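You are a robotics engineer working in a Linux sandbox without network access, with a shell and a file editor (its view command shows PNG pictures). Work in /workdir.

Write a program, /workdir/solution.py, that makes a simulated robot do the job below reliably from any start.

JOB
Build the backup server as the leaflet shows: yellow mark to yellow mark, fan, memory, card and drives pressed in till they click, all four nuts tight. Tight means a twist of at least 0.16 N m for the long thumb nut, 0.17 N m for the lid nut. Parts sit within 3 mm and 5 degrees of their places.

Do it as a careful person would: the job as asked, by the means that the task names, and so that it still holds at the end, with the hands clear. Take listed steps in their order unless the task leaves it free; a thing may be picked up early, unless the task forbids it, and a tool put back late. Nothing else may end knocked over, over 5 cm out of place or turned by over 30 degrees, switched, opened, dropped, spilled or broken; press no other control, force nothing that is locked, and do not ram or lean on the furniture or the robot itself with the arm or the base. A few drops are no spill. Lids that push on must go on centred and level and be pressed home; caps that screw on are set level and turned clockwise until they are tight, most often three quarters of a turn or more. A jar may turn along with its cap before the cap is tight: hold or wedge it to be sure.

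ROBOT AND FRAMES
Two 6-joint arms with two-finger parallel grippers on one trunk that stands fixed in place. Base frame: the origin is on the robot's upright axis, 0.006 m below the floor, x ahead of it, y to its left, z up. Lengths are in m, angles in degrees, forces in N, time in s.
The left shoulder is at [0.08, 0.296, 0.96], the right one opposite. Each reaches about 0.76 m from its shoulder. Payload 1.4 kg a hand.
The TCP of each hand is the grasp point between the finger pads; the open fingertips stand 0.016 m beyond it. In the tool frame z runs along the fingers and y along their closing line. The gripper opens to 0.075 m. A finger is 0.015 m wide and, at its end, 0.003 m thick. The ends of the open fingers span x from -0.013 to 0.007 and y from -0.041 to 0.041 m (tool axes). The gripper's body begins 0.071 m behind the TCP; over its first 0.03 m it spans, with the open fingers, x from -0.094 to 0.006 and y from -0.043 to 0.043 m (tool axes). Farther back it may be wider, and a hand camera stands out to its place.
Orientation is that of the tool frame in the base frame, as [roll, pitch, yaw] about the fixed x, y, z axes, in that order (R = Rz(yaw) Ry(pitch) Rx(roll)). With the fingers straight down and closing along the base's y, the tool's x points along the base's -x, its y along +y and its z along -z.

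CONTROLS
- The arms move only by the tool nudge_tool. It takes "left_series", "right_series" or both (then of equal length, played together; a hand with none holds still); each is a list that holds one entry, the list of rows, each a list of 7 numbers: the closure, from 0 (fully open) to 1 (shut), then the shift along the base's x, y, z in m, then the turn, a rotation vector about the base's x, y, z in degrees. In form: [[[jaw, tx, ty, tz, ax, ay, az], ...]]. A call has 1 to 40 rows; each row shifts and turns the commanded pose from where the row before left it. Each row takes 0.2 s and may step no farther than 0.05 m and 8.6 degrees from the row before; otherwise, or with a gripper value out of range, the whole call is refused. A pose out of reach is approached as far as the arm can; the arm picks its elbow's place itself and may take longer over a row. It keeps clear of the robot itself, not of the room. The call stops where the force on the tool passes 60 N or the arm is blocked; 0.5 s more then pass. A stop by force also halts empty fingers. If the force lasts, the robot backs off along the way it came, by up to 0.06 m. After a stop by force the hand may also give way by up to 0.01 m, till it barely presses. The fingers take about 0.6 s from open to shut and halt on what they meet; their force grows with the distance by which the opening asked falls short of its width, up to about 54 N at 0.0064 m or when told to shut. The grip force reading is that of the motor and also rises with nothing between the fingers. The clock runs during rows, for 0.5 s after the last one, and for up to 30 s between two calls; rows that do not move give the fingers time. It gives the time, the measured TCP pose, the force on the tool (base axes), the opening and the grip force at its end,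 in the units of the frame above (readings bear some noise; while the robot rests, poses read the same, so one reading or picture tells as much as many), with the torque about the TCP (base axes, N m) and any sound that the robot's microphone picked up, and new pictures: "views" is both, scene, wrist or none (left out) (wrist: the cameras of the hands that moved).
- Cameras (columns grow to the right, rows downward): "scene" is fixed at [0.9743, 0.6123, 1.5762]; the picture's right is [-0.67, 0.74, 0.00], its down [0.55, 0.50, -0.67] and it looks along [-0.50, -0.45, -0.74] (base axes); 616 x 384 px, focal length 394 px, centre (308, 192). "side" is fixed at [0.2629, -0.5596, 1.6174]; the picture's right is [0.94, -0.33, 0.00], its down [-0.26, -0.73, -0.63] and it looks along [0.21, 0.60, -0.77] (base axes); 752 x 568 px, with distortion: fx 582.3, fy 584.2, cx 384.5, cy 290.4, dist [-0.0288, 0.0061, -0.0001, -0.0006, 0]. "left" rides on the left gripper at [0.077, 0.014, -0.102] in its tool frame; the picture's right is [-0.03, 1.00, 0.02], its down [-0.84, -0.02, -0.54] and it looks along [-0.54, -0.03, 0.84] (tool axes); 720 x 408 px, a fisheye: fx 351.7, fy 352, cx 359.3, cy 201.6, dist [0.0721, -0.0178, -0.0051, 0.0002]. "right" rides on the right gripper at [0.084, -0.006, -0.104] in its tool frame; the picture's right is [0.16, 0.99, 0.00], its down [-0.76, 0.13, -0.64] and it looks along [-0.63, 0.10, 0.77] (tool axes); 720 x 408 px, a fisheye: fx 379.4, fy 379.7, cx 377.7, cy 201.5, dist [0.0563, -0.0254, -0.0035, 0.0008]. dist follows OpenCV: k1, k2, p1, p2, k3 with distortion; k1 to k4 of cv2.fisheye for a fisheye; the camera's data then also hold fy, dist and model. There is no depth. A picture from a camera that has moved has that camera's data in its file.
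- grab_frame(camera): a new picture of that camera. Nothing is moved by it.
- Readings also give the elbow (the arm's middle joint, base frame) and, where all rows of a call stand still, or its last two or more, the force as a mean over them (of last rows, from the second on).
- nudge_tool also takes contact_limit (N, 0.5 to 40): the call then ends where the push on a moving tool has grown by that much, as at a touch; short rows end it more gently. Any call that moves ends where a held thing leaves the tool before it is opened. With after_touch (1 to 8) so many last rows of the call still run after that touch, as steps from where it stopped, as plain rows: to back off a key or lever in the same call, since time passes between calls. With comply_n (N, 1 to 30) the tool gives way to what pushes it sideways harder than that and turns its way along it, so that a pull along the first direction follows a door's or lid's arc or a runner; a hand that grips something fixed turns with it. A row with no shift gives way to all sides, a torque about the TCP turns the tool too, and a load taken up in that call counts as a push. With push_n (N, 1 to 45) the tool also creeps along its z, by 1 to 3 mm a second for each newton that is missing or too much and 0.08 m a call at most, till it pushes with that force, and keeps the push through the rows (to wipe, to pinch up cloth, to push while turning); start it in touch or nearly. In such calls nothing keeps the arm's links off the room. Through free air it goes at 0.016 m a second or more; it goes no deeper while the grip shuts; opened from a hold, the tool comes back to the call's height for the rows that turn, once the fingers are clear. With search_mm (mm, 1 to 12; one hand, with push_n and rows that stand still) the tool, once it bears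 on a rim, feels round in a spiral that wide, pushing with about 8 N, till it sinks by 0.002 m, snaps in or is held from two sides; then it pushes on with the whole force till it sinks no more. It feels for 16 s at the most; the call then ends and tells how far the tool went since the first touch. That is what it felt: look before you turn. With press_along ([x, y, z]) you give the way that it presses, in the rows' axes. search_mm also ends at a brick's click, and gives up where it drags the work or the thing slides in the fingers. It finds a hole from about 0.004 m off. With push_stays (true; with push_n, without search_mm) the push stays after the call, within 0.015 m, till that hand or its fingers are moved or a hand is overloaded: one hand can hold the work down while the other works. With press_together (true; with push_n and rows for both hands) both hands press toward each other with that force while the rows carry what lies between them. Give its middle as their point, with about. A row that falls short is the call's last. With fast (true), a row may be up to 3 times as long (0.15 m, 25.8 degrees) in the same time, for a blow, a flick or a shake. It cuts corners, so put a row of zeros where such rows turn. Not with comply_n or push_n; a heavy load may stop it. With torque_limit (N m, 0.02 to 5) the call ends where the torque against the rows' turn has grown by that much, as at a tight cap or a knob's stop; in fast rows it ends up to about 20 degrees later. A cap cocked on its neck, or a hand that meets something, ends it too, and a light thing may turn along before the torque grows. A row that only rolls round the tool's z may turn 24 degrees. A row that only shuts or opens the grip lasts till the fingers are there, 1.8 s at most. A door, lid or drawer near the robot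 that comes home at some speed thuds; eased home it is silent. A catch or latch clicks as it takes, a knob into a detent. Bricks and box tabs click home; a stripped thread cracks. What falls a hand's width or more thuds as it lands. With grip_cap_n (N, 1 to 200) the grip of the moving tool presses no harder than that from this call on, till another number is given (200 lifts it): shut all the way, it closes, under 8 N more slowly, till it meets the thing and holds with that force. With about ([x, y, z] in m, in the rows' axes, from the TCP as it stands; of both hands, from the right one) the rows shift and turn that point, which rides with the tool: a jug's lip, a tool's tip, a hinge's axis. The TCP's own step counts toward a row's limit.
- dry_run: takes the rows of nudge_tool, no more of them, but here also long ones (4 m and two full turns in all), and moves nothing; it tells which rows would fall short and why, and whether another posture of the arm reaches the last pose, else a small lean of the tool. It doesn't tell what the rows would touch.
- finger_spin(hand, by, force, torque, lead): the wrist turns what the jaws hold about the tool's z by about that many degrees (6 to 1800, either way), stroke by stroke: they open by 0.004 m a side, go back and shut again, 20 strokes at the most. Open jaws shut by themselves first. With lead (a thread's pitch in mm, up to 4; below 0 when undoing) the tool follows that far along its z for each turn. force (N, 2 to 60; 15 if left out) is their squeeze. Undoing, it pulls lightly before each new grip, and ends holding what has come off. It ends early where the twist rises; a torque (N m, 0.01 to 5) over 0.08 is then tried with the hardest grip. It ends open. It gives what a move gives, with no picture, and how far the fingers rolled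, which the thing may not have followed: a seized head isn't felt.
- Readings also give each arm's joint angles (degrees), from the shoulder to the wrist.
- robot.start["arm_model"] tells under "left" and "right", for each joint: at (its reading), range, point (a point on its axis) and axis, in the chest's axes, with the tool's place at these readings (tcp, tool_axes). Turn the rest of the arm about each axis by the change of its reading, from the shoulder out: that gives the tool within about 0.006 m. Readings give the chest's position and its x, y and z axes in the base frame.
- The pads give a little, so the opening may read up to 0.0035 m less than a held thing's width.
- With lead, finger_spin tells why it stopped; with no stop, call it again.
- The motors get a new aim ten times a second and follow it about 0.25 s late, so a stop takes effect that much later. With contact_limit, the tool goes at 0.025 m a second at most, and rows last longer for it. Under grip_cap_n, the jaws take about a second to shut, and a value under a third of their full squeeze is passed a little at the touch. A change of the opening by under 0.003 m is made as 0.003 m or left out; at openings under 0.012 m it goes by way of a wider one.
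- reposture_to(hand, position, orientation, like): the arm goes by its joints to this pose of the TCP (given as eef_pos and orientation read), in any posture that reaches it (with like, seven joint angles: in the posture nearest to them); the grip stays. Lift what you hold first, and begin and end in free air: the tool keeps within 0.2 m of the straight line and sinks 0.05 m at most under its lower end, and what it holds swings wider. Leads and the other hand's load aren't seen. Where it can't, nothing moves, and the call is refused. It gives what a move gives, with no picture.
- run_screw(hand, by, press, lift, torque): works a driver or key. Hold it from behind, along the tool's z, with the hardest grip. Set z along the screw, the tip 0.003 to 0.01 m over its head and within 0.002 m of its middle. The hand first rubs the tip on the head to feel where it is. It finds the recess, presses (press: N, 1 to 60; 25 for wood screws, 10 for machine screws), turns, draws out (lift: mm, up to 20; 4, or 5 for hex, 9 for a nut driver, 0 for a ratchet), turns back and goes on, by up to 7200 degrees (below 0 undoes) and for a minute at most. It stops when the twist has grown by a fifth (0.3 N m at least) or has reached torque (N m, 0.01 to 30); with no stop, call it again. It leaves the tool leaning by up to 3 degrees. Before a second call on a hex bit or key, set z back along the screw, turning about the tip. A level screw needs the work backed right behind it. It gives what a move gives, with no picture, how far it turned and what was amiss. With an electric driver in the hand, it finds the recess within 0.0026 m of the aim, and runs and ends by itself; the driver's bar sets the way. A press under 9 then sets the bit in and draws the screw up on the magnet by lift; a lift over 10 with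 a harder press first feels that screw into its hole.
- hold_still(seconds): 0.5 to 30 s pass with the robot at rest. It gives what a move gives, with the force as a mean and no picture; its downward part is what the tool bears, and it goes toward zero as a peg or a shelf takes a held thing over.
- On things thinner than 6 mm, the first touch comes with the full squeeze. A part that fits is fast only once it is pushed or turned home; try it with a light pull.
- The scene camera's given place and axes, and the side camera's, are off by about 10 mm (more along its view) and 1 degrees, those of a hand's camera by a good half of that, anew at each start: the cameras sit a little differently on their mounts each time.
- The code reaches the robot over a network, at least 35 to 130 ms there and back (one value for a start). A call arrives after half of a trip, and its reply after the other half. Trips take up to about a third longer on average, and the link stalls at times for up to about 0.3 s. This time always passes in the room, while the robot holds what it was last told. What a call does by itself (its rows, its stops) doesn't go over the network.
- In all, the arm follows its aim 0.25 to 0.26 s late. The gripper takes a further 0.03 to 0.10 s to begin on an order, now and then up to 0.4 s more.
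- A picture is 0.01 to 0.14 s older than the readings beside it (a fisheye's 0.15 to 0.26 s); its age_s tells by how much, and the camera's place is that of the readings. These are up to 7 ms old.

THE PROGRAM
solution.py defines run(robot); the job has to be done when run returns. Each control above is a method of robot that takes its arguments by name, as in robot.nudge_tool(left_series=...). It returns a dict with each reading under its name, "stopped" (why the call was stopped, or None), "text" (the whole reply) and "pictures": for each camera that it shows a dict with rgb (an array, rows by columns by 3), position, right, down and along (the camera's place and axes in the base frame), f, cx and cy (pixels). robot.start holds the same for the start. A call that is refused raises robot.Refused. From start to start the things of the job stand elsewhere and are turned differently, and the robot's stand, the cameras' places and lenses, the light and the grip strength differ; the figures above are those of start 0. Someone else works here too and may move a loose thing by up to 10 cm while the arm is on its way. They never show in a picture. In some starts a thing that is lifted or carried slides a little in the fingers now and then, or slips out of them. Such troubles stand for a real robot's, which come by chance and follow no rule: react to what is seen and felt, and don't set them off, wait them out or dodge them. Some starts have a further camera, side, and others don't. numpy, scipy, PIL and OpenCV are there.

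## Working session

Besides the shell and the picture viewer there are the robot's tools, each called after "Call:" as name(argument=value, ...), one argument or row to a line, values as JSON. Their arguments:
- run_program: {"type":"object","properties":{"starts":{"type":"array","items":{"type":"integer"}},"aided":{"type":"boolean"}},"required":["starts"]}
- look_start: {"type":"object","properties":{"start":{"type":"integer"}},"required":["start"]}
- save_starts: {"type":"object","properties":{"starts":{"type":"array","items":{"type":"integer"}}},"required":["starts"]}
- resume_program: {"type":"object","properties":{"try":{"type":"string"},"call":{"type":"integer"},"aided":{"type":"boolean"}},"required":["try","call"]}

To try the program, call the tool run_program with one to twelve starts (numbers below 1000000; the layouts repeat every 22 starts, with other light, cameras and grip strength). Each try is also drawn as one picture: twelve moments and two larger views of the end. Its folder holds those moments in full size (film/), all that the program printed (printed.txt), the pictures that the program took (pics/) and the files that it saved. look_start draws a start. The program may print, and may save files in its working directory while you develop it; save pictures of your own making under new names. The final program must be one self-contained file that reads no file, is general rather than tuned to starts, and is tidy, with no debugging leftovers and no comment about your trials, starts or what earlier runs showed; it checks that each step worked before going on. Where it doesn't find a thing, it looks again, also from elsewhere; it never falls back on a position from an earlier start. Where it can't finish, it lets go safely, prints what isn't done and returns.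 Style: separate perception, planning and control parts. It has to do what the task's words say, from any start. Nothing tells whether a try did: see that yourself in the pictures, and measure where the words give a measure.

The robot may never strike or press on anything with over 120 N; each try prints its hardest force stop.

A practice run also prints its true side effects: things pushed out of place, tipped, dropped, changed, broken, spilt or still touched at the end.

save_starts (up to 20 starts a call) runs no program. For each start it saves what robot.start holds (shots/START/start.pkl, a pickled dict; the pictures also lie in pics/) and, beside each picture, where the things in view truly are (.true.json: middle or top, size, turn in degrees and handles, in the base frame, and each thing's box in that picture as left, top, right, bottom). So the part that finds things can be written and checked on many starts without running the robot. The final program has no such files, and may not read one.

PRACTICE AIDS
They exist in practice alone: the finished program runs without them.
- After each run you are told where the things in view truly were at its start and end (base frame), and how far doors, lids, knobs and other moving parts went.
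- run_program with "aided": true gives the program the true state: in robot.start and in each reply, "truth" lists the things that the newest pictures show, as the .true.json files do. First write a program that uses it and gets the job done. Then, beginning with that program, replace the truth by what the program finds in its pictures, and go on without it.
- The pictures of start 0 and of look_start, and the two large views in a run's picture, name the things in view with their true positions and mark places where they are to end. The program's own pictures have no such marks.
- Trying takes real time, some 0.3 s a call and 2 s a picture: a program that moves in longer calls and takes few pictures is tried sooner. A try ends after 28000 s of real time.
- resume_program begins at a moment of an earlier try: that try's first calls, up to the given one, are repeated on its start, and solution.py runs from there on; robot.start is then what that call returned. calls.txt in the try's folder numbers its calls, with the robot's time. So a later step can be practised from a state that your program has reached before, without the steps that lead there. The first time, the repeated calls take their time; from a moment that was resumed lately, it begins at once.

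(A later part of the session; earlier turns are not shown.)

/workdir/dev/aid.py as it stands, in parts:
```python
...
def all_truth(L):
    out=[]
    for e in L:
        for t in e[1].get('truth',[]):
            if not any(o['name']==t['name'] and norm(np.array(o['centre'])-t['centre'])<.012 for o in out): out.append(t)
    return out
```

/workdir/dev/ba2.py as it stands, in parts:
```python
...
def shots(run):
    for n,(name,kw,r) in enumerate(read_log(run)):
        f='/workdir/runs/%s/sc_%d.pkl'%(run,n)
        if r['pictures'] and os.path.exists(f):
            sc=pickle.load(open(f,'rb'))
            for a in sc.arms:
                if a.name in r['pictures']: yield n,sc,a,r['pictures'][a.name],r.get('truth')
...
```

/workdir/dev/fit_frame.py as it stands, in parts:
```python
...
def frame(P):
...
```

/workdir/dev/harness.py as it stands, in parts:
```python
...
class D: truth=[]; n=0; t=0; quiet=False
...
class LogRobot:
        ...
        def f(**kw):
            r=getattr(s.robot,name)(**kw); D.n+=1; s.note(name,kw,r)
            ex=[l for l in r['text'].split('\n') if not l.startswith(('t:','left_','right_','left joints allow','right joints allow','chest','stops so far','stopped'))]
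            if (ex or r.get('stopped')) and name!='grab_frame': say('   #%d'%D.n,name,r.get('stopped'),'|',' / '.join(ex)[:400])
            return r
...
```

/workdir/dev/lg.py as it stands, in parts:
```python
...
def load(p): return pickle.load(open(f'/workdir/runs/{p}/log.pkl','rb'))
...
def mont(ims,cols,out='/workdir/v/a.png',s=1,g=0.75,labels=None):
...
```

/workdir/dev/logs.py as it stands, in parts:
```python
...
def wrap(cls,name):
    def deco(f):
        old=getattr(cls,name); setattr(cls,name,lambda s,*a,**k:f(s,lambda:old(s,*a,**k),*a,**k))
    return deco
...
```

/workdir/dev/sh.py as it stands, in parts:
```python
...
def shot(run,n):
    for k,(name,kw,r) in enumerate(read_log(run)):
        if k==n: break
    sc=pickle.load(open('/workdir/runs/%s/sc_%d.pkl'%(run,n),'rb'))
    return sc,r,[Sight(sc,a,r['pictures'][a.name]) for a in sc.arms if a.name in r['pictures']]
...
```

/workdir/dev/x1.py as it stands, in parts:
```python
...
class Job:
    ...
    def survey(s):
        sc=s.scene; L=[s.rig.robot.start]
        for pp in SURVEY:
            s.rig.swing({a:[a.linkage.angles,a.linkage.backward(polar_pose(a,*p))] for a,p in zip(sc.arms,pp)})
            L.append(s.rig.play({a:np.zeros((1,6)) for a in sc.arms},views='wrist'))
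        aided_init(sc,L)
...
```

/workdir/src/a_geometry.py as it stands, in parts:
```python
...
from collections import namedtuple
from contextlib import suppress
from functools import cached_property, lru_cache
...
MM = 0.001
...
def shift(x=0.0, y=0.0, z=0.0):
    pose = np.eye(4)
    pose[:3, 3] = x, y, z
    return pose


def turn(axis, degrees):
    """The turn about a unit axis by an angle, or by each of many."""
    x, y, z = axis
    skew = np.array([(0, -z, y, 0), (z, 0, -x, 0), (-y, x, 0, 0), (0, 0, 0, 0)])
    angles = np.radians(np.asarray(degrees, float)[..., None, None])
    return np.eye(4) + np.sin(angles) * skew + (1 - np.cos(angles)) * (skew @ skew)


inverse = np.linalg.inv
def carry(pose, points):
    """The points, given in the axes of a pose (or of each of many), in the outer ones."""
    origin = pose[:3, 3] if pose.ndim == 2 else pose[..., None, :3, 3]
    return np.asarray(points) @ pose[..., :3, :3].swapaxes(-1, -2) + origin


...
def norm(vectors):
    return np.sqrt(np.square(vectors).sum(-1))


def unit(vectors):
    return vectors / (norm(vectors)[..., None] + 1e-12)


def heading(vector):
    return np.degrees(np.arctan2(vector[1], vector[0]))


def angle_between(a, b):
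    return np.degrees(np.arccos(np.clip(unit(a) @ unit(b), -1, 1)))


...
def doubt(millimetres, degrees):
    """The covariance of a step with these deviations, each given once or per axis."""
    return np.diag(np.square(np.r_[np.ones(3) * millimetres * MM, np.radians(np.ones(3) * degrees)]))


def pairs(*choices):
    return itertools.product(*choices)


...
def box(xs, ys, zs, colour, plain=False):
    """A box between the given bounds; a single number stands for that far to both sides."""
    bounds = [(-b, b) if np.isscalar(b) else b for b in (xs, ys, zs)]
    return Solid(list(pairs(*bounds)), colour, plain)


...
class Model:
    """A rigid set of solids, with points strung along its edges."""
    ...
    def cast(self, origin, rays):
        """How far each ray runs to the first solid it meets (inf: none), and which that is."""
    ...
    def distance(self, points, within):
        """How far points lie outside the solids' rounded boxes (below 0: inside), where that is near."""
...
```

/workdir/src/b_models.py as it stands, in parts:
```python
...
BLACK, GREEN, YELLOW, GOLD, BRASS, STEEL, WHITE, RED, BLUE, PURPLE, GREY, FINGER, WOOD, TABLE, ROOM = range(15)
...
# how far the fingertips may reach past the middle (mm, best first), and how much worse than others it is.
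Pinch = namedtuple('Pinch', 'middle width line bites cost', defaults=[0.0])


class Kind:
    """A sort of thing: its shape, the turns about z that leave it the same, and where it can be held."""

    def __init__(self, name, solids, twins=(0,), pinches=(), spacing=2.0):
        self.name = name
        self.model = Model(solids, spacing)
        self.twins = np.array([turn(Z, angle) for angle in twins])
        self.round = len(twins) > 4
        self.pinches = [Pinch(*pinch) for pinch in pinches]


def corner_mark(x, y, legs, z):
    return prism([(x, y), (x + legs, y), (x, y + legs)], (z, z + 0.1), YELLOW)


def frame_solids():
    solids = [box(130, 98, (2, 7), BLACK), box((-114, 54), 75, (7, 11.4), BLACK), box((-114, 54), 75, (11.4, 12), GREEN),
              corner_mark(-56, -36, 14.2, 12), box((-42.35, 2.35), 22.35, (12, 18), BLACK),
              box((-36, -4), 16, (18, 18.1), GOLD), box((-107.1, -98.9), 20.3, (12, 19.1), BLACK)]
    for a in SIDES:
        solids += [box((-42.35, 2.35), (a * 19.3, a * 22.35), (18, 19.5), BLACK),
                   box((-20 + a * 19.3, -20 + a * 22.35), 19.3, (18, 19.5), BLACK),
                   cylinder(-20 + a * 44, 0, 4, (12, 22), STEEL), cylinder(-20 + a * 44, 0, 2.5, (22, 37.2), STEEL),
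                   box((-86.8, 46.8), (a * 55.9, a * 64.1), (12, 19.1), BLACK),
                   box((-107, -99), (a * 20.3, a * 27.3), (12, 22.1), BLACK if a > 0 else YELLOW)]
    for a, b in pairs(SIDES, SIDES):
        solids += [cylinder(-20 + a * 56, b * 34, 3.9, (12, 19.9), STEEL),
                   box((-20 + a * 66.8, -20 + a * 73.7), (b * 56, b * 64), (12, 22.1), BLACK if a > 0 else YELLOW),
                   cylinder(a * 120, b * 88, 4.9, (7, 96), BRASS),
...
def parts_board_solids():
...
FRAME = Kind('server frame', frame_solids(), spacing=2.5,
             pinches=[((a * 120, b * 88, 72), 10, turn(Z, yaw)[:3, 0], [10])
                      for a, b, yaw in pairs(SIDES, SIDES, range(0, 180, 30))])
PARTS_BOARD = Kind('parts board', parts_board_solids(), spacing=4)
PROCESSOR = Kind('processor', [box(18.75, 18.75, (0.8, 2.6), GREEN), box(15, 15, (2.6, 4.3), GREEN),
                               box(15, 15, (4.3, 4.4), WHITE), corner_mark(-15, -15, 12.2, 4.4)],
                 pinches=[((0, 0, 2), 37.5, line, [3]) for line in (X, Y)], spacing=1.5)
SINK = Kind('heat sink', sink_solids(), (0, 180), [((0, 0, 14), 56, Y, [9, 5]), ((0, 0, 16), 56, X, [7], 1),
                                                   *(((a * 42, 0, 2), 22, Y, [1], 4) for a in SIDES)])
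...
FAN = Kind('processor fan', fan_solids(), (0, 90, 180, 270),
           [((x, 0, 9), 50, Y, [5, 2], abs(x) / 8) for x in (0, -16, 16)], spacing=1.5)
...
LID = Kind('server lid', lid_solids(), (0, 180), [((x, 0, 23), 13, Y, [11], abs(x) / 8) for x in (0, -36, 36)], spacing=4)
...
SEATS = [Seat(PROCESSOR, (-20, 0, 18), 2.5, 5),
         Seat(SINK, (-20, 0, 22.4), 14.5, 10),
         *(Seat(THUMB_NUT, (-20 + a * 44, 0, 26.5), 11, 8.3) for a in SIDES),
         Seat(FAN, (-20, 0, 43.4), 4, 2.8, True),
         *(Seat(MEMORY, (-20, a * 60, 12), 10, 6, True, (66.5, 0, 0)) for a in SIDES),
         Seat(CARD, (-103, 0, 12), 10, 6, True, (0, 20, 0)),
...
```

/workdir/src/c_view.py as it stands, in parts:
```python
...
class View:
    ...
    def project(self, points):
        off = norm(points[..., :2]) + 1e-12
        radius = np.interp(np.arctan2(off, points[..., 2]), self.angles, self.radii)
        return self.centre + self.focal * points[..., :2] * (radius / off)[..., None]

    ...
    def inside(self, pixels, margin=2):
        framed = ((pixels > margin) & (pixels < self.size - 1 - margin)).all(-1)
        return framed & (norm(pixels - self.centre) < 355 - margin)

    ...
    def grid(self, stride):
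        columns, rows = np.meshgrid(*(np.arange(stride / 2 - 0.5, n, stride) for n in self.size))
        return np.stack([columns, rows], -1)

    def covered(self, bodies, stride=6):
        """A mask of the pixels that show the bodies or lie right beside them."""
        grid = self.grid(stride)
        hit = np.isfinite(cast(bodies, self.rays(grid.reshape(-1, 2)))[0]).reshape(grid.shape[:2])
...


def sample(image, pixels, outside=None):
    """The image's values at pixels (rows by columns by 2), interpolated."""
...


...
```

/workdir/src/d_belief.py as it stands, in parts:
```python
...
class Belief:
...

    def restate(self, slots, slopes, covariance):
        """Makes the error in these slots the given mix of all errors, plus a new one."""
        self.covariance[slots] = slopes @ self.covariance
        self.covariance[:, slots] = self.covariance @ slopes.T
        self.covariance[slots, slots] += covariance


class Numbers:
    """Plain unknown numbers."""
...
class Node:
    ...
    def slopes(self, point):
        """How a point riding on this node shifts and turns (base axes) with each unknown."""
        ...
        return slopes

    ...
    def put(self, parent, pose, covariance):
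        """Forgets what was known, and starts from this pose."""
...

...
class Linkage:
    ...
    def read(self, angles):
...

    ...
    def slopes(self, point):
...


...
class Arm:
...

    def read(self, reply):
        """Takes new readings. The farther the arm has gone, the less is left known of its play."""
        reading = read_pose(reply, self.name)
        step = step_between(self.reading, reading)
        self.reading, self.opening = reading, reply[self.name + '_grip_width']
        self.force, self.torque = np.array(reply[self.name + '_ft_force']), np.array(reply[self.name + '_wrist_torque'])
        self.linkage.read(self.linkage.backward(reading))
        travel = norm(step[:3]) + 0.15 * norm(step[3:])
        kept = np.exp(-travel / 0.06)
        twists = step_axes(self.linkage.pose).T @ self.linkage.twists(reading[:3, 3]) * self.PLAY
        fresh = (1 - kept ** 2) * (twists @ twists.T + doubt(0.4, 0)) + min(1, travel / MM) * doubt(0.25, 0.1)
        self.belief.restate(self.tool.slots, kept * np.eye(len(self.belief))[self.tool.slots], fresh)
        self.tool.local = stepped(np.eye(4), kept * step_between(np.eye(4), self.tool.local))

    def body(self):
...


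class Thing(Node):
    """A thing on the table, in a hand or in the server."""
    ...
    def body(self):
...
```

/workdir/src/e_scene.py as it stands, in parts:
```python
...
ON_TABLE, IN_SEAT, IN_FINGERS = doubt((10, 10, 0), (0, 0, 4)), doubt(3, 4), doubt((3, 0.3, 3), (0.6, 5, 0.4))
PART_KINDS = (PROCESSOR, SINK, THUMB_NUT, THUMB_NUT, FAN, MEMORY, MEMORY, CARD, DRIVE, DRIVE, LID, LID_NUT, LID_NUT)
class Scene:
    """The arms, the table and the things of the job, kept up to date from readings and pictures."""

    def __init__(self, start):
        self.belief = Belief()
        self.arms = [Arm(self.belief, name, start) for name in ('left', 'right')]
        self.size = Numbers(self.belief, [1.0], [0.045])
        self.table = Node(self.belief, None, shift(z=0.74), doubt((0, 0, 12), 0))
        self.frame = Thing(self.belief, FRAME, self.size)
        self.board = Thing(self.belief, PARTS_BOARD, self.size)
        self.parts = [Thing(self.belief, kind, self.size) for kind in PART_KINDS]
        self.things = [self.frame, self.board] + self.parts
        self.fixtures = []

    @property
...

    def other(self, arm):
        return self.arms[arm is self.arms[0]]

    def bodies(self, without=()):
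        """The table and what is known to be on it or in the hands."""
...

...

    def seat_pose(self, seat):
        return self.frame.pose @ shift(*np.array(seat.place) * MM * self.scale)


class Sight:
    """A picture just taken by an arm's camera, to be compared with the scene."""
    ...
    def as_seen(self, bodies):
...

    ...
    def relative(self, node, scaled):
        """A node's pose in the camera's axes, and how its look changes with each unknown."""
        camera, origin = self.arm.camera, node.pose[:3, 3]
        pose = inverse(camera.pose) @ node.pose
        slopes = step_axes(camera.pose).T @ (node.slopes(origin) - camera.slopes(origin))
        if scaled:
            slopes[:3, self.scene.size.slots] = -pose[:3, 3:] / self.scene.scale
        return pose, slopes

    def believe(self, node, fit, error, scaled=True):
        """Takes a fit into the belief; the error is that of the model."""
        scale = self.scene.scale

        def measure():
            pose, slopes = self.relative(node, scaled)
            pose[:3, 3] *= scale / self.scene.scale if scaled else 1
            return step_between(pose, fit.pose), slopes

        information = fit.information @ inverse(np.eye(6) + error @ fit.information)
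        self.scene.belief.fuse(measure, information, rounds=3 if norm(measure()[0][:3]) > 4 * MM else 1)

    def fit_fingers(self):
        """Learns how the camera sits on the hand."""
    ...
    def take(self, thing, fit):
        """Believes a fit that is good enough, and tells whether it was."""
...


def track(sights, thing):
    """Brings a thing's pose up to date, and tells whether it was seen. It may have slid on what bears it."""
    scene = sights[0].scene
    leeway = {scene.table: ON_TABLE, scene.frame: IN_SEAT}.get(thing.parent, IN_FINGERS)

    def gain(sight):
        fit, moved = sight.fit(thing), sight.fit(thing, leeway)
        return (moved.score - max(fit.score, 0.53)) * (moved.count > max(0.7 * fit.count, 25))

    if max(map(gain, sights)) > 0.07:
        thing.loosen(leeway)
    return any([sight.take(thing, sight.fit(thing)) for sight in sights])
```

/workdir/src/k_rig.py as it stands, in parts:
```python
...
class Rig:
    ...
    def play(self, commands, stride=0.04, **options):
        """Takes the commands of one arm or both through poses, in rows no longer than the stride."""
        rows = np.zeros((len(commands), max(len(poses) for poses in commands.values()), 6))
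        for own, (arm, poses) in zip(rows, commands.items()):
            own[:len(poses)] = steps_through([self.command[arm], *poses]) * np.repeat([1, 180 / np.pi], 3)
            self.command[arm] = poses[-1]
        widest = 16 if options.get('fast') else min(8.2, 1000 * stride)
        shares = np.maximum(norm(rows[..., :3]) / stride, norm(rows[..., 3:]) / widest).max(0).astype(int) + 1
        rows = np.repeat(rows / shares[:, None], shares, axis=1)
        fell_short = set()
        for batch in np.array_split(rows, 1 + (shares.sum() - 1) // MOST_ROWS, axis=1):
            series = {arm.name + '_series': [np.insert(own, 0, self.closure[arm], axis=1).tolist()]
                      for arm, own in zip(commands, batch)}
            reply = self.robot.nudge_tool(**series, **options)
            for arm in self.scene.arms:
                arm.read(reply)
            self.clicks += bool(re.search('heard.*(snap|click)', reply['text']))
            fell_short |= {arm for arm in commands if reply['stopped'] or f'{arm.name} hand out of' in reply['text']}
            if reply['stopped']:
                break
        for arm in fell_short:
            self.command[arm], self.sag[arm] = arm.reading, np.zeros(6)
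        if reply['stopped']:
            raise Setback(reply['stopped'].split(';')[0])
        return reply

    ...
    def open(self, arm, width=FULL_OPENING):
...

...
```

```bash
cd /workdir/dev; python - <<'E'
p='/workdir/src/b_models.py'; s=open(p).read()
s=s.replace('''class Kind:
    """A sort of thing: its shape, the turns about z that leave it the same, and where it can be held."""

    def __init__(self, name, solids, twins=(0,), pinches=(), spacing=2.0):
''','''FACES = np.array([np.eye(4), turn(Y, 90), turn(Y, -90), turn(X, 90), turn(X, -90), turn(X, 180)])


class Kind:
    """A sort of thing: its shape, the turns about z that leave it the same, and where it can be held."""

    def __init__(self, name, solids, twins=(0,), pinches=(), spacing=2.0):
''').replace("defaults=[0.0])\n\n\nFACES","defaults=[0.0])\nFACES")
s=s.replace('''        self.pinches = [Pinch(*pinch) for pinch in pinches]
''','''        self.pinches = [Pinch(*pinch) for pinch in pinches]

    def apart(self, a, b):
        """The angle between two poses of such a thing, taking its twins as the same."""
        if self.round:
            return angle_between(a[:3, 2], b[:3, 2])
        cosines = (np.einsum('ij,nij->n', a[:3, :3], (b @ self.twins)[:, :3, :3]) - 1) / 2
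        return np.degrees(np.arccos(np.clip(cosines.max(), -1, 1)))

    @cached_property
    def ways_to_lie(self):
        """The turns with which it can rest on a level top, every 15 degrees."""
        ways = []
        for face, yaw in pairs(FACES[:1 if self.model.radius > 0.1 else None], range(0, 360, 15)):
            *base, height = np.ptp(carry(face, self.model.corners), axis=0)
            way = turn(Z, yaw) @ face
            if (face[2, 2] > 0.9 or height < 4 * min(base)) and all(self.apart(way, known) > 1 for known in ways):
                ways.append(way)
        return ways
''')
s=s.replace('''PARTS_BOARD = Kind('parts board', parts_board_solids(), spacing=4)
''','''PARTS_BOARD = Kind('parts board', parts_board_solids(), (0, 180), spacing=4)
LID_BOARD = Kind('lid board', [box(110, 160, (0, 8.3), WOOD)], (0, 180), spacing=4)
''')
open(p,'w').write(s)

p='/workdir/src/d_belief.py'; s=open(p).read()
s=s.replace('''    def restate(self''','''    @contextmanager
    def on_trial(self):
        """Forgets afterwards what is learnt meanwhile."""
        covariance, states = self.covariance.copy(), [dict(vars(unknown)) for unknown in self.unknowns]
        yield
        self.covariance = covariance
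        for unknown, state in zip(self.unknowns, states):
            vars(unknown).update(state)

    def restate(self''')
open(p,'w').write(s)
p='/workdir/src/a_geometry.py'; s=open(p).read()
s=s.replace("from contextlib import suppress","from contextlib import contextmanager, suppress")
open(p,'w').write(s)

p='/workdir/src/e_scene.py'; s=open(p).read()
s=s.replace('''        self.parts = [Thing(self.belief, kind, self.size) for kind in PART_KINDS]
        self.things = [self.frame, self.board] + self.parts
        self.fixtures = []
''','''        self.lid_board = Thing(self.belief, LID_BOARD, Numbers(self.belief, [1.0], [0.045]))
        self.parts = [Thing(self.belief, seat.kind, self.size) for seat in SEATS]
        self.things = [self.frame, self.board, self.lid_board] + self.parts
        self.fixtures = []
        self.table_rim = np.zeros((1, 3)) - Z
''')
s=re.sub("PART_KINDS = .*\n","",s) if (re:=__import__('re')) else s
s=s.replace('''    def seat_pose(self, seat):''','''    def overhang(self, points):
        """How far points lie beyond the rim of the table."""
        return (points[..., :2] @ self.table_rim[:, :2].T + self.table_rim[:, 2]).max(-1)

    def ground(self, points, without=()):
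        """The height of the topmost known surface over or under each point."""
        eye = np.array([0.5, 0, 20])
        rays = unit(points - eye)
        depth = cast([body._replace(pose=shift(*-eye) @ body.pose) for body in self.bodies(without)], rays)[0]
        return np.maximum(eye[2] + depth * rays[:, 2], self.table.pose[2, 3])

    def seat_pose(self, seat):''')
s=s.replace('''            slopes[:3, self.scene.size.slots] = -pose[:3, 3:] / self.scene.scale''','''            slopes[:3, node.size.slots] = -pose[:3, 3:] / node.scale''')
s=s.replace('''        scale = self.scene.scale

''','''        scale = node.scale if scaled else 1

''').replace("scale / self.scene.scale if scaled else 1","scale / node.scale if scaled else 1")
s=s.replace("leeway = {scene.table: ON_TABLE, scene.frame: IN_SEAT}.get(thing.parent, IN_FINGERS)",
 "leeway = {scene.frame: IN_SEAT, **{arm.tool: IN_FINGERS for arm in scene.arms}}.get(thing.parent, ON_TABLE)")
open(p,'w').write(s)
E
sed -i 's/^# dev harness.*/&\nPART_KINDS=tuple(s.kind for s in SEATS)/' harness.py
cat > ../src/f_survey.py <<'E'


# =============================================================================
# Perception: finding things, first by their colours and then by their edges
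# =============================================================================

# For each colour of the palette the mean and the spread of its tone: the logarithms of its brightness,
# of red against green and of yellow against blue, counted from the grey of the fingers.
TONES = np.array([
    (-0.45, 0.0, -0.02, 0.3, 0.06, 0.07), (-0.2, -0.75, 0.0, 0.3, 0.27, 0.15), (0.45, 0.12, 1.5, 0.3, 0.1, 0.6),
    (0.4, 0.15, 0.85, 0.3, 0.08, 0.25), (0.05, 0.24, 0.95, 0.35, 0.11, 0.3), (0.05, -0.02, 0.0, 0.38, 0.06, 0.08),
    (0.85, -0.05, -0.02, 0.33, 0.05, 0.06), (-0.45, 1.15, 0.7, 0.35, 0.35, 0.35), (-0.1, -0.43, -0.8, 0.4, 0.25, 0.28),
    (0.4, 0.1, -0.35, 0.35, 0.1, 0.16), (0.6, -0.07, -0.1, 0.38, 0.06, 0.08), (0.0, 0.0, 0.0, 0.43, 0.05, 0.07),
    (0.35, 0.19, 0.45, 0.45, 0.07, 0.11), (0.2, -0.17, -0.24, 0.45, 0.05, 0.06), (0.3, 0.0, 0.1, 0.8, 0.3, 0.4)], np.float32)
TONE_AXES = np.array([(1 / 3, 1 / 3, 1 / 3), (1, -1, 0), (0.5, 0.5, -1)], np.float32)
COARSE = 3
CELL = 0.004
CHART = np.stack(np.meshgrid(np.arange(0.14, 0.93, CELL), np.arange(-0.66, 0.7, CELL), 0, indexing='ij'), -1)[:, :, 0]


def tones_of(view):
    coarse = cv2.resize(view.rgb, tuple(view.size // COARSE), interpolation=cv2.INTER_AREA)
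    return np.log(coarse + np.float32(10)) @ TONE_AXES.T


def likelihoods(tones, means):
    squares = sum(np.square((tones[..., k, None] - means[:, k]) / TONES[:, 3 + k]) for k in range(3))
    return 1 / (np.square(np.square(1 + squares / 6)) * np.sqrt(TONES[:, 3:].prod(1)))


def largest_patch(mask):
    """The places of the chart's largest patch of cells that are set, leaving out what is thin."""
    labels = cv2.connectedComponents(cv2.morphologyEx(mask.astype(np.uint8), cv2.MORPH_OPEN, np.ones((3, 3))))[1]
    return CHART[labels == 1 + np.bincount(labels.ravel(), minlength=2)[1:].argmax()]


@lru_cache(maxsize=None)
def colour_spots(kind):
    """Points on a kind of thing, from its middle, with the direction from which each shows and its colour."""
    random, rows = np.random.default_rng(0), []
    for direction in unit(random.standard_normal((60, 3))):
        aims = random.uniform(kind.model.corners.min(0), kind.model.corners.max(0), (100, 3)) - kind.model.middle
        rays = unit(aims - direction)
        depth, which = kind.model.cast(kind.model.middle + direction, rays)
        rows += [(direction + rays[k] * depth[k], direction, kind.model.colours[which[k]]) for k in np.flatnonzero(depth < 2)]
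    order = random.permutation(len(rows))
    return [np.array(column)[order] for column in zip(*rows)]


class Chart:
    """For each place above the table, how much of each colour shows there that the known things don't explain."""

    def __init__(self, survey, bodies):
        self.scene, self.layers, self.views = survey.scene, {}, []
        for sight in survey.sights():
            view = sight.view
            rays = view.rays(view.grid(COARSE))
            hands = [arm.body() for arm in self.scene.arms]
            depth, colours = (a.reshape(rays.shape[:2]) for a in cast(sight.as_seen(bodies + hands), rays.reshape(-1, 3))[:2])
            seen = likelihoods(tones_of(view), survey.tones[sight.arm])
            expected = cv2.dilate(np.eye(len(TONES), dtype=np.uint8)[colours], None)
            rivals = 3 * (seen * expected).max(-1, keepdims=True) + 0.25 * seen.max(-1, keepdims=True)
            evidence = (255 * np.clip((seen / (seen + rivals) - 0.25) / 0.55, 0, 1)).astype(np.uint8)
            self.views.append((view, inverse(sight.arm.camera.pose), cv2.erode(depth.astype(np.float32), None), evidence))

    def layer(self, level):
        if level not in self.layers:
            points = CHART.reshape(-1, 3) + (self.scene.table.pose[2, 3] + level * CELL) * Z
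            total, count = np.zeros((len(points), len(TONES)), np.uint16), np.full((len(points), 1), 0.5, np.float32)
            for view, to_camera, depth, evidence in self.views:
                seen = carry(to_camera, points)
                pixels = view.project(seen)
                cells = np.flatnonzero(view.inside(pixels))
                columns, rows = (pixels[cells] / COARSE).astype(int).T
                free = norm(seen[cells]) < depth[rows, columns] + 0.03
                total[cells[free]] += evidence[rows[free], columns[free]]
                count[cells[free]] += 1
            self.layers[level] = (total / count).astype(np.uint8).reshape(CHART.shape[:2] + (-1,))
        return self.layers[level]

    def guesses(self, thing, allowed, most):
        """The poses, unlike each other and best first, at which a thing's colours show, each with how well."""
        kind, scene, rows = thing.kind, self.scene, []
        spots, directions, colours = colour_spots(kind)
        large = kind.model.radius > 0.1
        volume = np.array([self.layer(level) for level in ([3] if large else range(20))])
        strength = cv2.blur(volume[..., np.bincount(colours).argmax()].max(0), (int(kind.model.radius / CELL),) * 2) * allowed
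        cells = np.array(np.unravel_index(np.argsort(strength, None)[-3000 if large else -1000:], strength.shape)).T
        places = CHART[tuple(cells.T)] + scene.table.pose[:3, 3]
        floors = np.minimum(scene.ground(places, scene.parts + [thing]) - places[:, 2], 0.02) * (not large) + 0.008 * (kind is LID)
        for way in kind.ways_to_lie:
            heights = floors - carry(way, kind.model.corners - kind.model.middle)[:, 2].min() * thing.scale
            total, weight = 0.0, 0.0
            for colour in np.unique(colours):
                own = carry(way, spots[(colours == colour) & (directions @ way[2, :3] > 0.5)]) * thing.scale
                if len(own) >= 15:
                    x, y, z = np.rint(np.c_[cells, heights / CELL].T[..., None] + own[:60].T[:, None] / CELL).astype(int)
                    shown = volume.ravel()[np.ravel_multi_index((z, x, y, colour), volume.shape, 'clip')].mean(1) / 255
                    total, weight = total + len(own) ** 0.4 * np.log(shown + 0.03), weight + len(own) ** 0.4
            scores = np.exp(total / weight) * (1 if way[2, 2] > 0.9 else 0.92)
            rows += [(scores[k], shift(*places[k] + heights[k] * Z) @ way) for k in np.argsort(-scores)[:40]]
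        chosen = []
        for score, pose in sorted(rows, key=lambda row: -row[0]):
            near = [other for _, other in chosen if norm((pose - other)[:2, 3]) < 0.6 * kind.model.radius + CELL]
            if len(chosen) < most and len(near) < 0.6 * most and all(kind.apart(pose, other) > 35 for other in near):
                chosen.append((score, pose))
        return [(score, pose @ shift(*-kind.model.middle * thing.scale)) for score, pose in chosen]


class Survey:
    """Pictures of the table from many sides; the last reply must be the robot's latest."""

    def __init__(self, scene, replies):
        self.scene = scene
        self.shots = [(reply, arm) for reply, arm in pairs(replies, scene.arms) if arm.name in reply['pictures']]
        self.tones = {arm: self.camera_tones(arm) for arm in {arm for _, arm in self.shots}}

    def sights(self, indices=None):
        """Takes the arms back, in thought, to each picture in turn."""
        for index in range(len(self.shots)) if indices is None else indices:
            reply, arm = self.shots[index]
            self.scene.read(reply)
            yield Sight(self.scene, arm, reply['pictures'][arm.name])
        self.scene.read(self.shots[-1][0])

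    def camera_tones(self, arm):
        """The tones of the palette as an arm's camera shows them; those of wood and table are learnt."""
        greys, others = [], []
        for sight in self.sights([k for k, shot in enumerate(self.shots) if shot[1] is arm]):
            tones, own = tones_of(sight.view), sight.view.covered(sight.as_seen([arm.body()]))[::COARSE, ::COARSE]
            greys.append(tones[own])
            others.append(tones[~own][::5])
        means, others = TONES[:, :3] + np.median(np.vstack(greys), axis=0), np.vstack(others)
        others = others[others[:, 1:].sum(1) < means[WHITE, 1:].sum() - 0.09]
        for width in 3, 2, 1.5, 1:
            weights = np.exp(-0.5 * np.square((others - means[TABLE]) / (width * TONES[TABLE, 3:])).sum(1))
            means[TABLE] = (weights @ others + means[TABLE]) / (weights.sum() + 1)
        return means

    def best_views(self, chart, thing):
        """The pictures that show a thing, those first that show it largest and whole."""
        points, merits = carry(thing.pose, thing.kind.model.points[:60] * thing.scale), []
        for view, to_camera, depth, _ in chart.views:
            seen = carry(to_camera, points)
            pixels = view.project(seen)
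            share = np.mean(view.inside(pixels, 8) & (sample(np.minimum(depth, 9), pixels[None] / COARSE)[0] > norm(seen) - 0.03))
            merits.append((share > 0.4) * share ** 2 / norm(seen.mean(0)))
        return np.argsort(merits)[::-1][:np.count_nonzero(merits)]

    def follow(self, chart, thing, pose, most):
        """Fits a thing, from a guess on, to one picture after another, and tells how well that went."""
        if thing.kind in (FRAME, PARTS_BOARD, LID_BOARD):
            leeway = doubt((12, 12, 0), (0, 0, 6))
        else:
            leeway = doubt((10, 10, 2), (1.5, 1.5, 6)) if thing.kind is LID else doubt((4, 4, 3), (5, 5, 9))
        thing.put(self.scene.table, pose, leeway)
        scores = []
        for sight in self.sights(self.best_views(chart, thing)[:most]):
            fit = sight.fit(thing)
            if fit.count > 20 and fit.share > 0.3:
                sight.take(thing, fit)
                scores.append(fit.score)
        return sum(scores) / (len(scores) + 0.15)

    def find(self, chart, thing, allowed):
        """Finds a thing at one of the chart's allowed cells, or leaves it unfound."""
        trials = [(0.62, None)]
        for colour_score, pose in chart.guesses(thing, allowed, 10):
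            if trials[-1][0] < 0.95 + 0.4 * colour_score and colour_score > 0.08:
                with self.scene.belief.on_trial():
                    score = self.follow(chart, thing, pose, 3) + 0.4 * colour_score + 0.03 * (pose[2, 2] - 1)
                    if score > trials[-1][0] and not self.scene.clashes(thing):
                        trials.append((score, pose))
        if trials[-1][1] is not None:
            self.follow(chart, thing, trials[-1][1], 14 if thing.kind.model.radius > 0.1 else 6)

    def away_from(self, things, distance):
        """The cells of the chart that lie on the table, and not near the middles of these things."""
        cells = self.scene.overhang(CHART) < 0
        for thing in things:
            cells &= (norm((CHART - thing.middle)[..., :2]) > distance) | (not thing.found)
        return cells

    def find_leaflet(self, chart, lid):
        """The leaflet leans back from the longest side of its white patch that faces the robot."""
        cells = largest_patch((chart.layer(0)[..., WHITE] > 90) & self.away_from([lid], 0.17))[:, :2]
        if len(cells) > 300:
            corners = cv2.approxPolyDP(cv2.convexHull(cells.astype(np.float32)), 0.012, True)[:, 0]
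            sides = np.roll(corners, -1, 0) - corners
            k = (sides[:, 0] * corners[:, 1] - sides[:, 1] * corners[:, 0]).argmax()
            steps = [box((-25, norm(sides[k]) / MM + 25), (y - 10, y + 60), (0, min(y + 80, 285)), WHITE) for y in range(0, 300, 60)]
            self.scene.fixtures = [Body(Model(steps, 500), shift(*corners[k]) @ turn(Z, heading(sides[k])), 1.0)]

    def find_workplace(self):
        """Finds the frame, which tells how the arms truly stand, and then the table and the other large things."""
        scene = self.scene
        lid, = (part for part in scene.parts if part.kind is LID)
        for sight in self.sights():
            sight.fit_fingers()
        self.find(Chart(self, []), scene.frame, CHART[..., 0] < 0.8)
        chart = Chart(self, [])
        top = largest_patch(chart.layer(0)[..., TABLE] > 110)
        if scene.frame.found and len(top) > 1000:
            scene.table_rim = ConvexHull(top[:, :2]).equations
            self.find(chart, lid, self.away_from([scene.frame], 0.15) & (norm(CHART) < 0.85))
            self.find(chart, scene.board, self.away_from([scene.frame, lid], 0.2))
            self.find_leaflet(chart, lid)

    def find_parts(self, parts):
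        scene = self.scene
        chart = Chart(self, scene.bodies())
        for part in sorted(parts, key=lambda part: (part.kind in (SINK, FAN, PROCESSOR), -part.kind.model.radius)):
            self.find(chart, part, self.away_from(scene.parts, 0.014))
E
python - <<'E'
p='/workdir/src/e_scene.py'; s=open(p).read()
s=s.replace('''    def other(self, arm):''','''    def read(self, reply):
        for arm in self.arms:
            arm.read(reply)

    def other(self, arm):''')
s=s.replace('''    def seat_pose(self, seat):''','''    def clashes(self, thing):
        """Whether a thing would take up much of the same room as one of the other parts."""
        def share_inside(a, b):
            points = carry(inverse(b.pose) @ a.pose, a.kind.model.skin * a.scale) / b.scale
            return np.mean(b.kind.model.distance(points, 0.01) < 2 * MM)

        others = [part for part in self.parts if part.found and part is not thing]
        return any(max(share_inside(thing, part), share_inside(part, thing)) > 0.3 for part in others)

    def seat_pose(self, seat):''')
open(p,'w').write(s)
p='/workdir/src/k_rig.py'; s=open(p).read()
s=s.replace('''            for arm in self.scene.arms:
                arm.read(reply)
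''','''            self.scene.read(reply)
''')
open(p,'w').write(s)
E
cat > ac.py <<'E'
from e2 import *
exec(open('logs.py').read().split('D.o=[]')[0])
D.tr=[]
@wrap(Survey,'follow')
def _(s,go,chart,thing,pose,most):
    r=go(); D.tr.append((thing,most,r,thing.pose,thing.middle)); return r
@wrap(Chart,'guesses')
def _(s,go,thing,*a):
    r=go(); D.g[thing]=r; D.chart=s; return r
def err(sc,th,pose,mid,T,ref):
    c=[t for t in T if t['name'].endswith(th.kind.name)]; t=min(c,key=lambda t:norm(mid-t['centre'])); d=norm((mid-t['centre'])[:2])*1e3
    R=[x for x in ref.things if x.kind is th.kind and x.found and norm(x.middle-t['centre'])<.015]
    return d,th.kind.apart(pose,R[0].pose if R and t['tilt']>3 else turn(Z,t['yaw']))
def one(f):
    L,ref=pickle.load(open(f,'rb')); T=all_truth([(0,r) for r in L]); t0=time.process_time(); D.tr=[]; D.g={}
    sc=Scene(L[0]); S=Survey(sc,L); S.find_workplace(); t1=time.process_time(); ch=D.chart
    if os.environ.get('W')!='1': S.find_parts([p for p in sc.parts if not p.found])
    o='%s cpu %.0f+%.0f'%(f[-7:-4],t1-t0,time.process_time()-t1); st={}
    for th in sc.things:
        if th not in D.g: continue
        d,a=err(sc,th,th.pose,th.middle,T,ref) if th.found else (999,0)
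        if d>8 or a>6:
            o+='\n   %s %.0fmm %.0f° | '%(th.kind.name,d,a)+' '.join('%.2f:%.0f/%.0f'%(r,*err(sc,th,p,m,T,ref)) for t,n,r,p,m in D.tr if t is th)[:90]+' | g '+' '.join('%.2f:%.0f/%.0f'%(r,*err(sc,th,p,carry(p,th.kind.model.middle),T,ref)) for r,p in D.g[th][:4])
        else: st.setdefault(th.kind.name,[]).append((d,a,max(r for t,n,r,_,_ in D.tr if t is th and n==3),D.g[th][0][0],sum(t[0] is th for t in D.tr)))
    pickle.dump(sc,open('/workdir/surv/found_%s.sc'%f[-7:-4],'wb'))
    im=np.ascontiguousarray(ch.layer(0)[...,[WOOD,WHITE,TABLE]]); px=lambda P:((P[:,1::-1]-CHART[0,0,1::-1])/CELL).astype(np.int32)
    im[abs(sc.overhang(CHART))<.003]=255
    for b in sc.bodies()[:-1]: cv2.polylines(im,[cv2.convexHull(px(carry(b.pose,b.model.corners*b.scale)))],True,(255,255,0))
    return o,st,im[::-1,::-1].copy()
if __name__=='__main__':
    from multiprocessing import Pool
    fs=sorted(f for a in sys.argv[1:] for f in glob.glob('/workdir/surv/%s.pkl'%a)); ST={}; ims=[]
    with Pool(2) as p:
        for o,st,im in p.imap(one,fs):
            print(o,end='\n' if '\n' in o else '; ',flush=True); ims.append(im)
            for k,v in st.items(): ST.setdefault(k,[]).extend(v)
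    print()
    for k,v in ST.items(): v=np.array(v); print('%-15s'%k,len(v),'d %.1f a %.1f/%.1f fit %.2f/%.2f col %.2f/%.2f n %.1f'%(v[:,0].mean(),v[:,1].mean(),v[:,1].max(),v[:,2].mean(),v[:,2].min(),v[:,3].mean(),v[:,3].min(),v[:,4].mean()))
    mont(ims,4,labels=[f[-7:-4] for f in fs],g=1)
E
rm -f ../v/a.png; time python ac.py 'a0[0-3]'
```

```text
a00 cpu 5+17
   long thumb nut 9mm 2° | 0.92:8/3 0.43:7/172 0.26:20/90 0.40:7/176 0.93:8/2 | g 0.66:6/8 0.62:7/172 0.54:18/90 0.51:17/157
   processor fan 9mm 2° | 0.73:8/2 0.48:9/20 0.63:7/171 0.59:9/104 0.45:18/96 0.27:237/5 0.50:8/105 0.27:20/180 0.45 | g 0.58:9/5 0.56:13/40 0.39:5/180 0.38:10/90
   server lid 9mm 1° | 0.90:12/1 0.17:35/55 0.17:19/50 0.93:11/1 | g 0.31:20/10 0.27:35/55 0.26:19/50
   lid nut 198mm 2° | 0.84:18/4 0.51:14/89 0.71:10/88 0.68:13/85 0.56:11/81 0.71:198/2 0.65:18/177 0.17:199/90 0 | g 0.50:24/0 0.50:24/90 0.49:24/90 0.49:25/90
a01 cpu 5+14
   server frame 13mm 1° | 0.62:9/1 0.22:30/88 0.15:32/148 0.13:34/167 0.13:18/47 0.18:29/43 0.71:12/1 | g 0.24:14/2 0.23:30/88 0.22:32/148 0.20:34/167
   parts board 999mm 0° | 0.34:573/2 0.08:517/47 0.09:514/43 0.15:610/88 | g 0.31:573/2 0.29:517/47 0.29:514/43 0.25:610/88
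   processor 999mm 0° | 0.23:439/180 0.16:439/180 0.22:439/180 0.03:427/180 0.04:431/180 0.20:427/180 0.17:419/180 | g 0.18:439/180 0.18:439/180 0.18:439/180 0.17:427/180
   heat sink 1103mm 25° | 0.44:1100/174 0.34:1087/180 0.33:1087/167 0.00:1111/180 0.32:1084/174 0.42:1097/180 0.76:1 | g 0.60:1107/180 0.59:1087/180 0.57:1091/180 0.54:1111/180
   long thumb nut 999mm 0° | 0.25:755/82 0.26:751/127 0.54:752/163 0.33:755/68 0.27:751/37 0.20:736/23 0.29:731/143 0.3 | g 0.12:755/82 0.11:751/127 0.09:743/172 0.09:756/68
   long thumb nut 999mm 0° | 0.25:755/82 0.26:751/127 0.54:752/163 0.33:755/68 0.27:751/37 0.20:736/23 0.29:731/143 0.3 | g 0.12:755/82 0.11:751/127 0.09:743/172 0.09:756/68
   processor fan 1158mm 163° | 0.68:1154/170 0.74:1158/163 0.36:1148/180 0.30:1165/180 0.70:1165/162 0.74:1158/162 0.50:1 | g 0.50:1153/180 0.49:1160/180 0.47:1148/180 0.46:1165/180
   memory module 999mm 0° | 0.24:92/14 0.15:89/3 0.23:89/177 0.04:89/177 0.29:97/137 0.09:92/151 0.27:96/132 | g 0.10:92/14 0.10:89/3 0.09:89/177 0.08:90/177
   memory module 999mm 0° | 0.24:92/14 0.15:89/3 0.23:89/177 0.04:89/177 0.29:97/137 0.09:92/151 0.27:96/132 | g 0.10:92/14 0.10:89/3 0.09:89/177 0.08:90/177
   network card 999mm 0° | 0.22:990/113 0.19:983/140 0.31:988/128 0.24:988/94 0.34:971/150 0.20:988/158 0.32:983/158  | g 0.10:991/113 0.09:984/140 0.09:989/128 0.09:989/94
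   backup drive 999mm 0° | 0.32:202/33 0.27:183/77 0.38:177/13 0.18:180/58 0.24:948/88 0.11:950/43 0.15:943/62 0.20:9 | g 0.36:191/32 0.33:183/77 0.33:177/13 0.32:180/58
   backup drive 999mm 0° | 0.32:202/33 0.27:183/77 0.38:177/13 0.18:180/58 0.24:948/88 0.11:950/43 0.15:943/62 0.20:9 | g 0.36:191/32 0.33:183/77 0.33:177/13 0.32:180/58
   server lid 21mm 1° | 0.77:23/0 0.14:33/52 0.16:10/38 0.30:45/83 0.82:23/1 | g 0.31:30/7 0.28:33/52 0.27:10/38 0.26:45/83
   lid nut 11mm 3° | 0.86:14/179 0.88:13/3 0.72:15/88 0.88:13/178 0.87:13/2 0.74:15/86 0.62:12/80 0.63:14/97 0. | g 0.59:13/180 0.56:9/0 0.55:13/90 0.54:12/180
   lid nut 13mm 3° | 0.87:13/178 0.87:13/3 0.71:12/79 0.58:11/91 0.61:13/95 0.66:13/81 0.90:13/3 | g 0.54:12/180 0.53:12/0 0.49:12/90 0.49:12/90
a02 cpu 5+14
   server frame 11mm 0° | 0.67:5/0 0.09:33/48 0.10:23/57 0.14:43/93 0.11:28/102 0.11:26/138 0.12:79/147 0.69:7/0 | g 0.18:32/12 0.17:33/48 0.16:23/57 0.15:43/93
   parts board 18mm 0° | 0.19:41/90 0.77:17/0 0.04:2/53 0.05:102/22 0.79:18/0 | g 0.24:18/67 0.24:34/8 0.23:2/53 0.19:102/22
   processor 199mm 179° | 0.34:189/171 0.79:154/179 0.03:192/180 0.27:133/180 0.34:133/180 0.05:214/180 0.05:161/180 | g 0.09:180/180 0.09:143/180 0.09:192/180 0.09:133/180
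   heat sink 999mm 0° | 0.36:518/111 0.24:65/91 0.26:443/180 0.24:436/16 0.23:520/105 0.31:57/1 0.16:57/44 0.24:59 | g 0.31:512/111 0.24:65/91 0.24:443/180 0.24:436/16
   long thumb nut 999mm 0° |  | g 0.07:501/87 0.06:488/93 0.06:483/87 0.06:521/60
   long thumb nut 999mm 0° |  | g 0.07:501/87 0.06:488/93 0.06:483/87 0.06:521/60
   processor fan 999mm 0° | 0.24:431/180 0.12:434/180 0.07:584/180 0.08:588/180 0.11:653/180 0.19:619/180 0.20:559/180 | g 0.17:431/180 0.14:434/180 0.13:584/180 0.13:588/180
   memory module 999mm 0° | 0.21:169/68 0.07:512/134 0.28:111/157 0.19:513/96 0.13:516/127 0.17:166/116 0.05:512/107 0 | g 0.11:169/68 0.09:511/134 0.09:111/157 0.09:512/96
   memory module 999mm 0° | 0.21:169/68 0.07:512/134 0.28:111/157 0.19:513/96 0.13:516/127 0.17:166/116 0.05:512/107 0 | g 0.11:169/68 0.09:511/134 0.09:111/157 0.09:512/96
   network card 999mm 0° |  | g 0.07:221/23 0.06:193/143 0.06:221/108 0.06:188/180
   backup drive 999mm 0° | 0.38:426/50 0.34:398/38 0.20:392/83 0.33:390/7 0.20:432/83 0.40:455/105 0.25:450/116 0.31: | g 0.33:421/52 0.30:398/38 0.30:392/83 0.30:390/7
   backup drive 999mm 0° | 0.38:426/50 0.34:398/38 0.20:392/83 0.33:390/7 0.20:432/83 0.40:455/105 0.25:450/116 0.31: | g 0.33:421/52 0.30:398/38 0.30:392/83 0.30:390/7
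   server lid 9mm 0° | 0.88:6/0 0.17:40/37 0.32:30/82 0.15:39/53 0.94:7/0 | g 0.19:8/8 0.17:40/37 0.15:30/82 0.15:39/53
   lid nut 13mm 5° | 0.81:11/6 0.80:11/176 0.69:12/85 0.44:11/97 0.67:10/82 0.55:11/80 0.80:14/3 0.63:12/98 0.7 | g 0.55:12/0 0.53:12/180 0.51:12/90 0.51:11/90
   lid nut 15mm 2° | 0.80:15/3 0.67:15/89 0.73:14/177 0.57:16/85 0.59:14/86 0.62:15/87 0.80:14/3 0.92:15/1 0.68 | g 0.46:16/0 0.45:12/90 0.45:13/180 0.44:17/90
a03 cpu 5+17
   server frame 16mm 1° | 0.66:12/0 0.25:10/67 0.20:35/173 0.22:20/68 0.12:38/127 0.37:19/113 0.72:17/1 | g 0.26:16/8 0.22:10/67 0.21:35/173 0.20:20/68
   parts board 15mm 2° | 0.75:17/2 0.34:17/89 0.08:51/44 0.09:78/46 0.72:17/2 | g 0.37:28/1 0.35:17/89 0.32:51/44 0.32:78/46
   processor 999mm 0° | 0.33:188/178 0.32:185/178 0.23:181/180 0.28:191/180 0.21:183/180 0.32:188/180 0.20:177/180 | g 0.38:186/180 0.36:178/180 0.35:181/180 0.35:191/180
   heat sink 999mm 0° | 0.24:941/91 0.20:947/93 0.18:947/92 0.17:941/95 0.29:938/118 0.27:977/91 0.23:980/91 0.28: | g 0.61:941/91 0.61:947/93 0.59:947/92 0.59:941/95
   long thumb nut 17mm 1° | 0.91:15/1 0.50:17/178 0.84:13/4 0.62:17/165 0.38:24/90 0.42:16/88 0.95:17/1 | g 0.69:15/4 0.67:13/176 0.62:17/0 0.59:13/180
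   long thumb nut 15mm 1° | 0.89:13/1 0.56:17/163 0.40:12/178 0.35:24/90 0.40:18/92 0.94:13/2 0.30:14/137 0.42:28/105  | g 0.62:17/0 0.59:13/180 0.58:15/176 0.57:23/90
   processor fan 23mm 2° | 0.44:284/170 0.54:289/168 0.61:21/2 0.67:22/1 0.00:165/26 0.00:165/19 0.67:187/116 0.30:19 | g 0.47:286/180 0.46:286/180 0.45:19/34 0.42:23/11
   memory module 14mm 7° | 0.77:14/8 0.29:23/43 0.23:11/88 0.27:11/47 0.43:24/86 0.15:45/95 0.24:6/43 0.60:25/179 0.3 | g 0.38:12/2 0.30:23/43 0.27:11/88 0.24:11/47
   memory module 15mm 3° | 0.83:15/4 0.25:23/43 0.22:11/88 0.20:11/47 0.35:3/13 0.43:24/86 0.17:45/95 0.24:6/43 0.51: | g 0.36:15/4 0.30:23/43 0.27:11/88 0.24:11/47
   network card 17mm 2° | 0.73:18/2 0.42:19/180 0.29:28/90 0.24:38/99 0.32:25/46 0.32:42/90 0.33:19/44 0.25:55/121 0 | g 0.39:19/1 0.31:19/180 0.26:29/90 0.25:38/99
   backup drive 17mm 2° | 0.85:18/2 0.26:4/59 0.25:21/46 0.37:164/74 0.37:145/55 0.26:156/29 0.22:37/98 0.22:147/105 | g 0.55:17/1 0.37:4/59 0.37:21/46 0.37:164/74
   backup drive 19mm 2° | 0.83:15/2 0.82:20/3 0.50:23/27 0.26:4/59 0.23:21/46 0.46:164/87 0.37:145/55 0.27:156/29 0. | g 0.52:1/1 0.40:21/14 0.40:45/14 0.38:4/59
   server lid 20mm 2° | 0.94:19/2 0.96:21/2 | g 0.31:27/9 0.27:18/36 0.27:34/54 0.24:45/81
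   lid nut 999mm 0° | 0.15:81/0 0.21:85/0 0.16:75/0 0.17:81/0 0.13:97/0 0.15:121/0 0.19:110/0 0.19:78/90 0.19:80 | g 0.80:81/0 0.80:85/0 0.78:75/0 0.78:81/0
   lid nut 999mm 0° | 0.15:81/0 0.21:85/0 0.16:75/0 0.17:81/0 0.13:97/0 0.15:121/0 0.19:110/0 0.19:78/90 0.19:80 | g 0.80:81/0 0.80:85/0 0.78:75/0 0.78:81/0

server frame    1 d 6.6 a 0.6/0.6 fit 0.55/0.55 col 0.24/0.24 n 7.0
parts board     1 d 6.1 a 1.4/1.4 fit 0.77/0.77 col 0.26/0.26 n 4.0
processor       1 d 4.2 a 2.1/2.1 fit 0.94/0.94 col 0.33/0.33 n 8.0
heat sink       1 d 6.0 a 1.1/1.1 fit 0.75/0.75 col 0.55/0.55 n 11.0
long thumb nut  1 d 7.1 a 0.7/0.7 fit 0.92/0.92 col 0.66/0.66 n 6.0
memory module   2 d 5.5 a 0.5/0.5 fit 0.84/0.80 col 0.41/0.41 n 7.5
network card    1 d 6.3 a 1.6/1.6 fit 0.66/0.66 col 0.42/0.42 n 11.0
backup drive    2 d 6.5 a 1.2/1.4 fit 0.84/0.84 col 0.51/0.49 n 11.0
lid nut         1 d 7.5 a 4.1/4.1 fit 0.73/0.73 col 0.60/0.60 n 11.0
real	0m45.538s
user	1m22.748s
sys	0m0.671s
```

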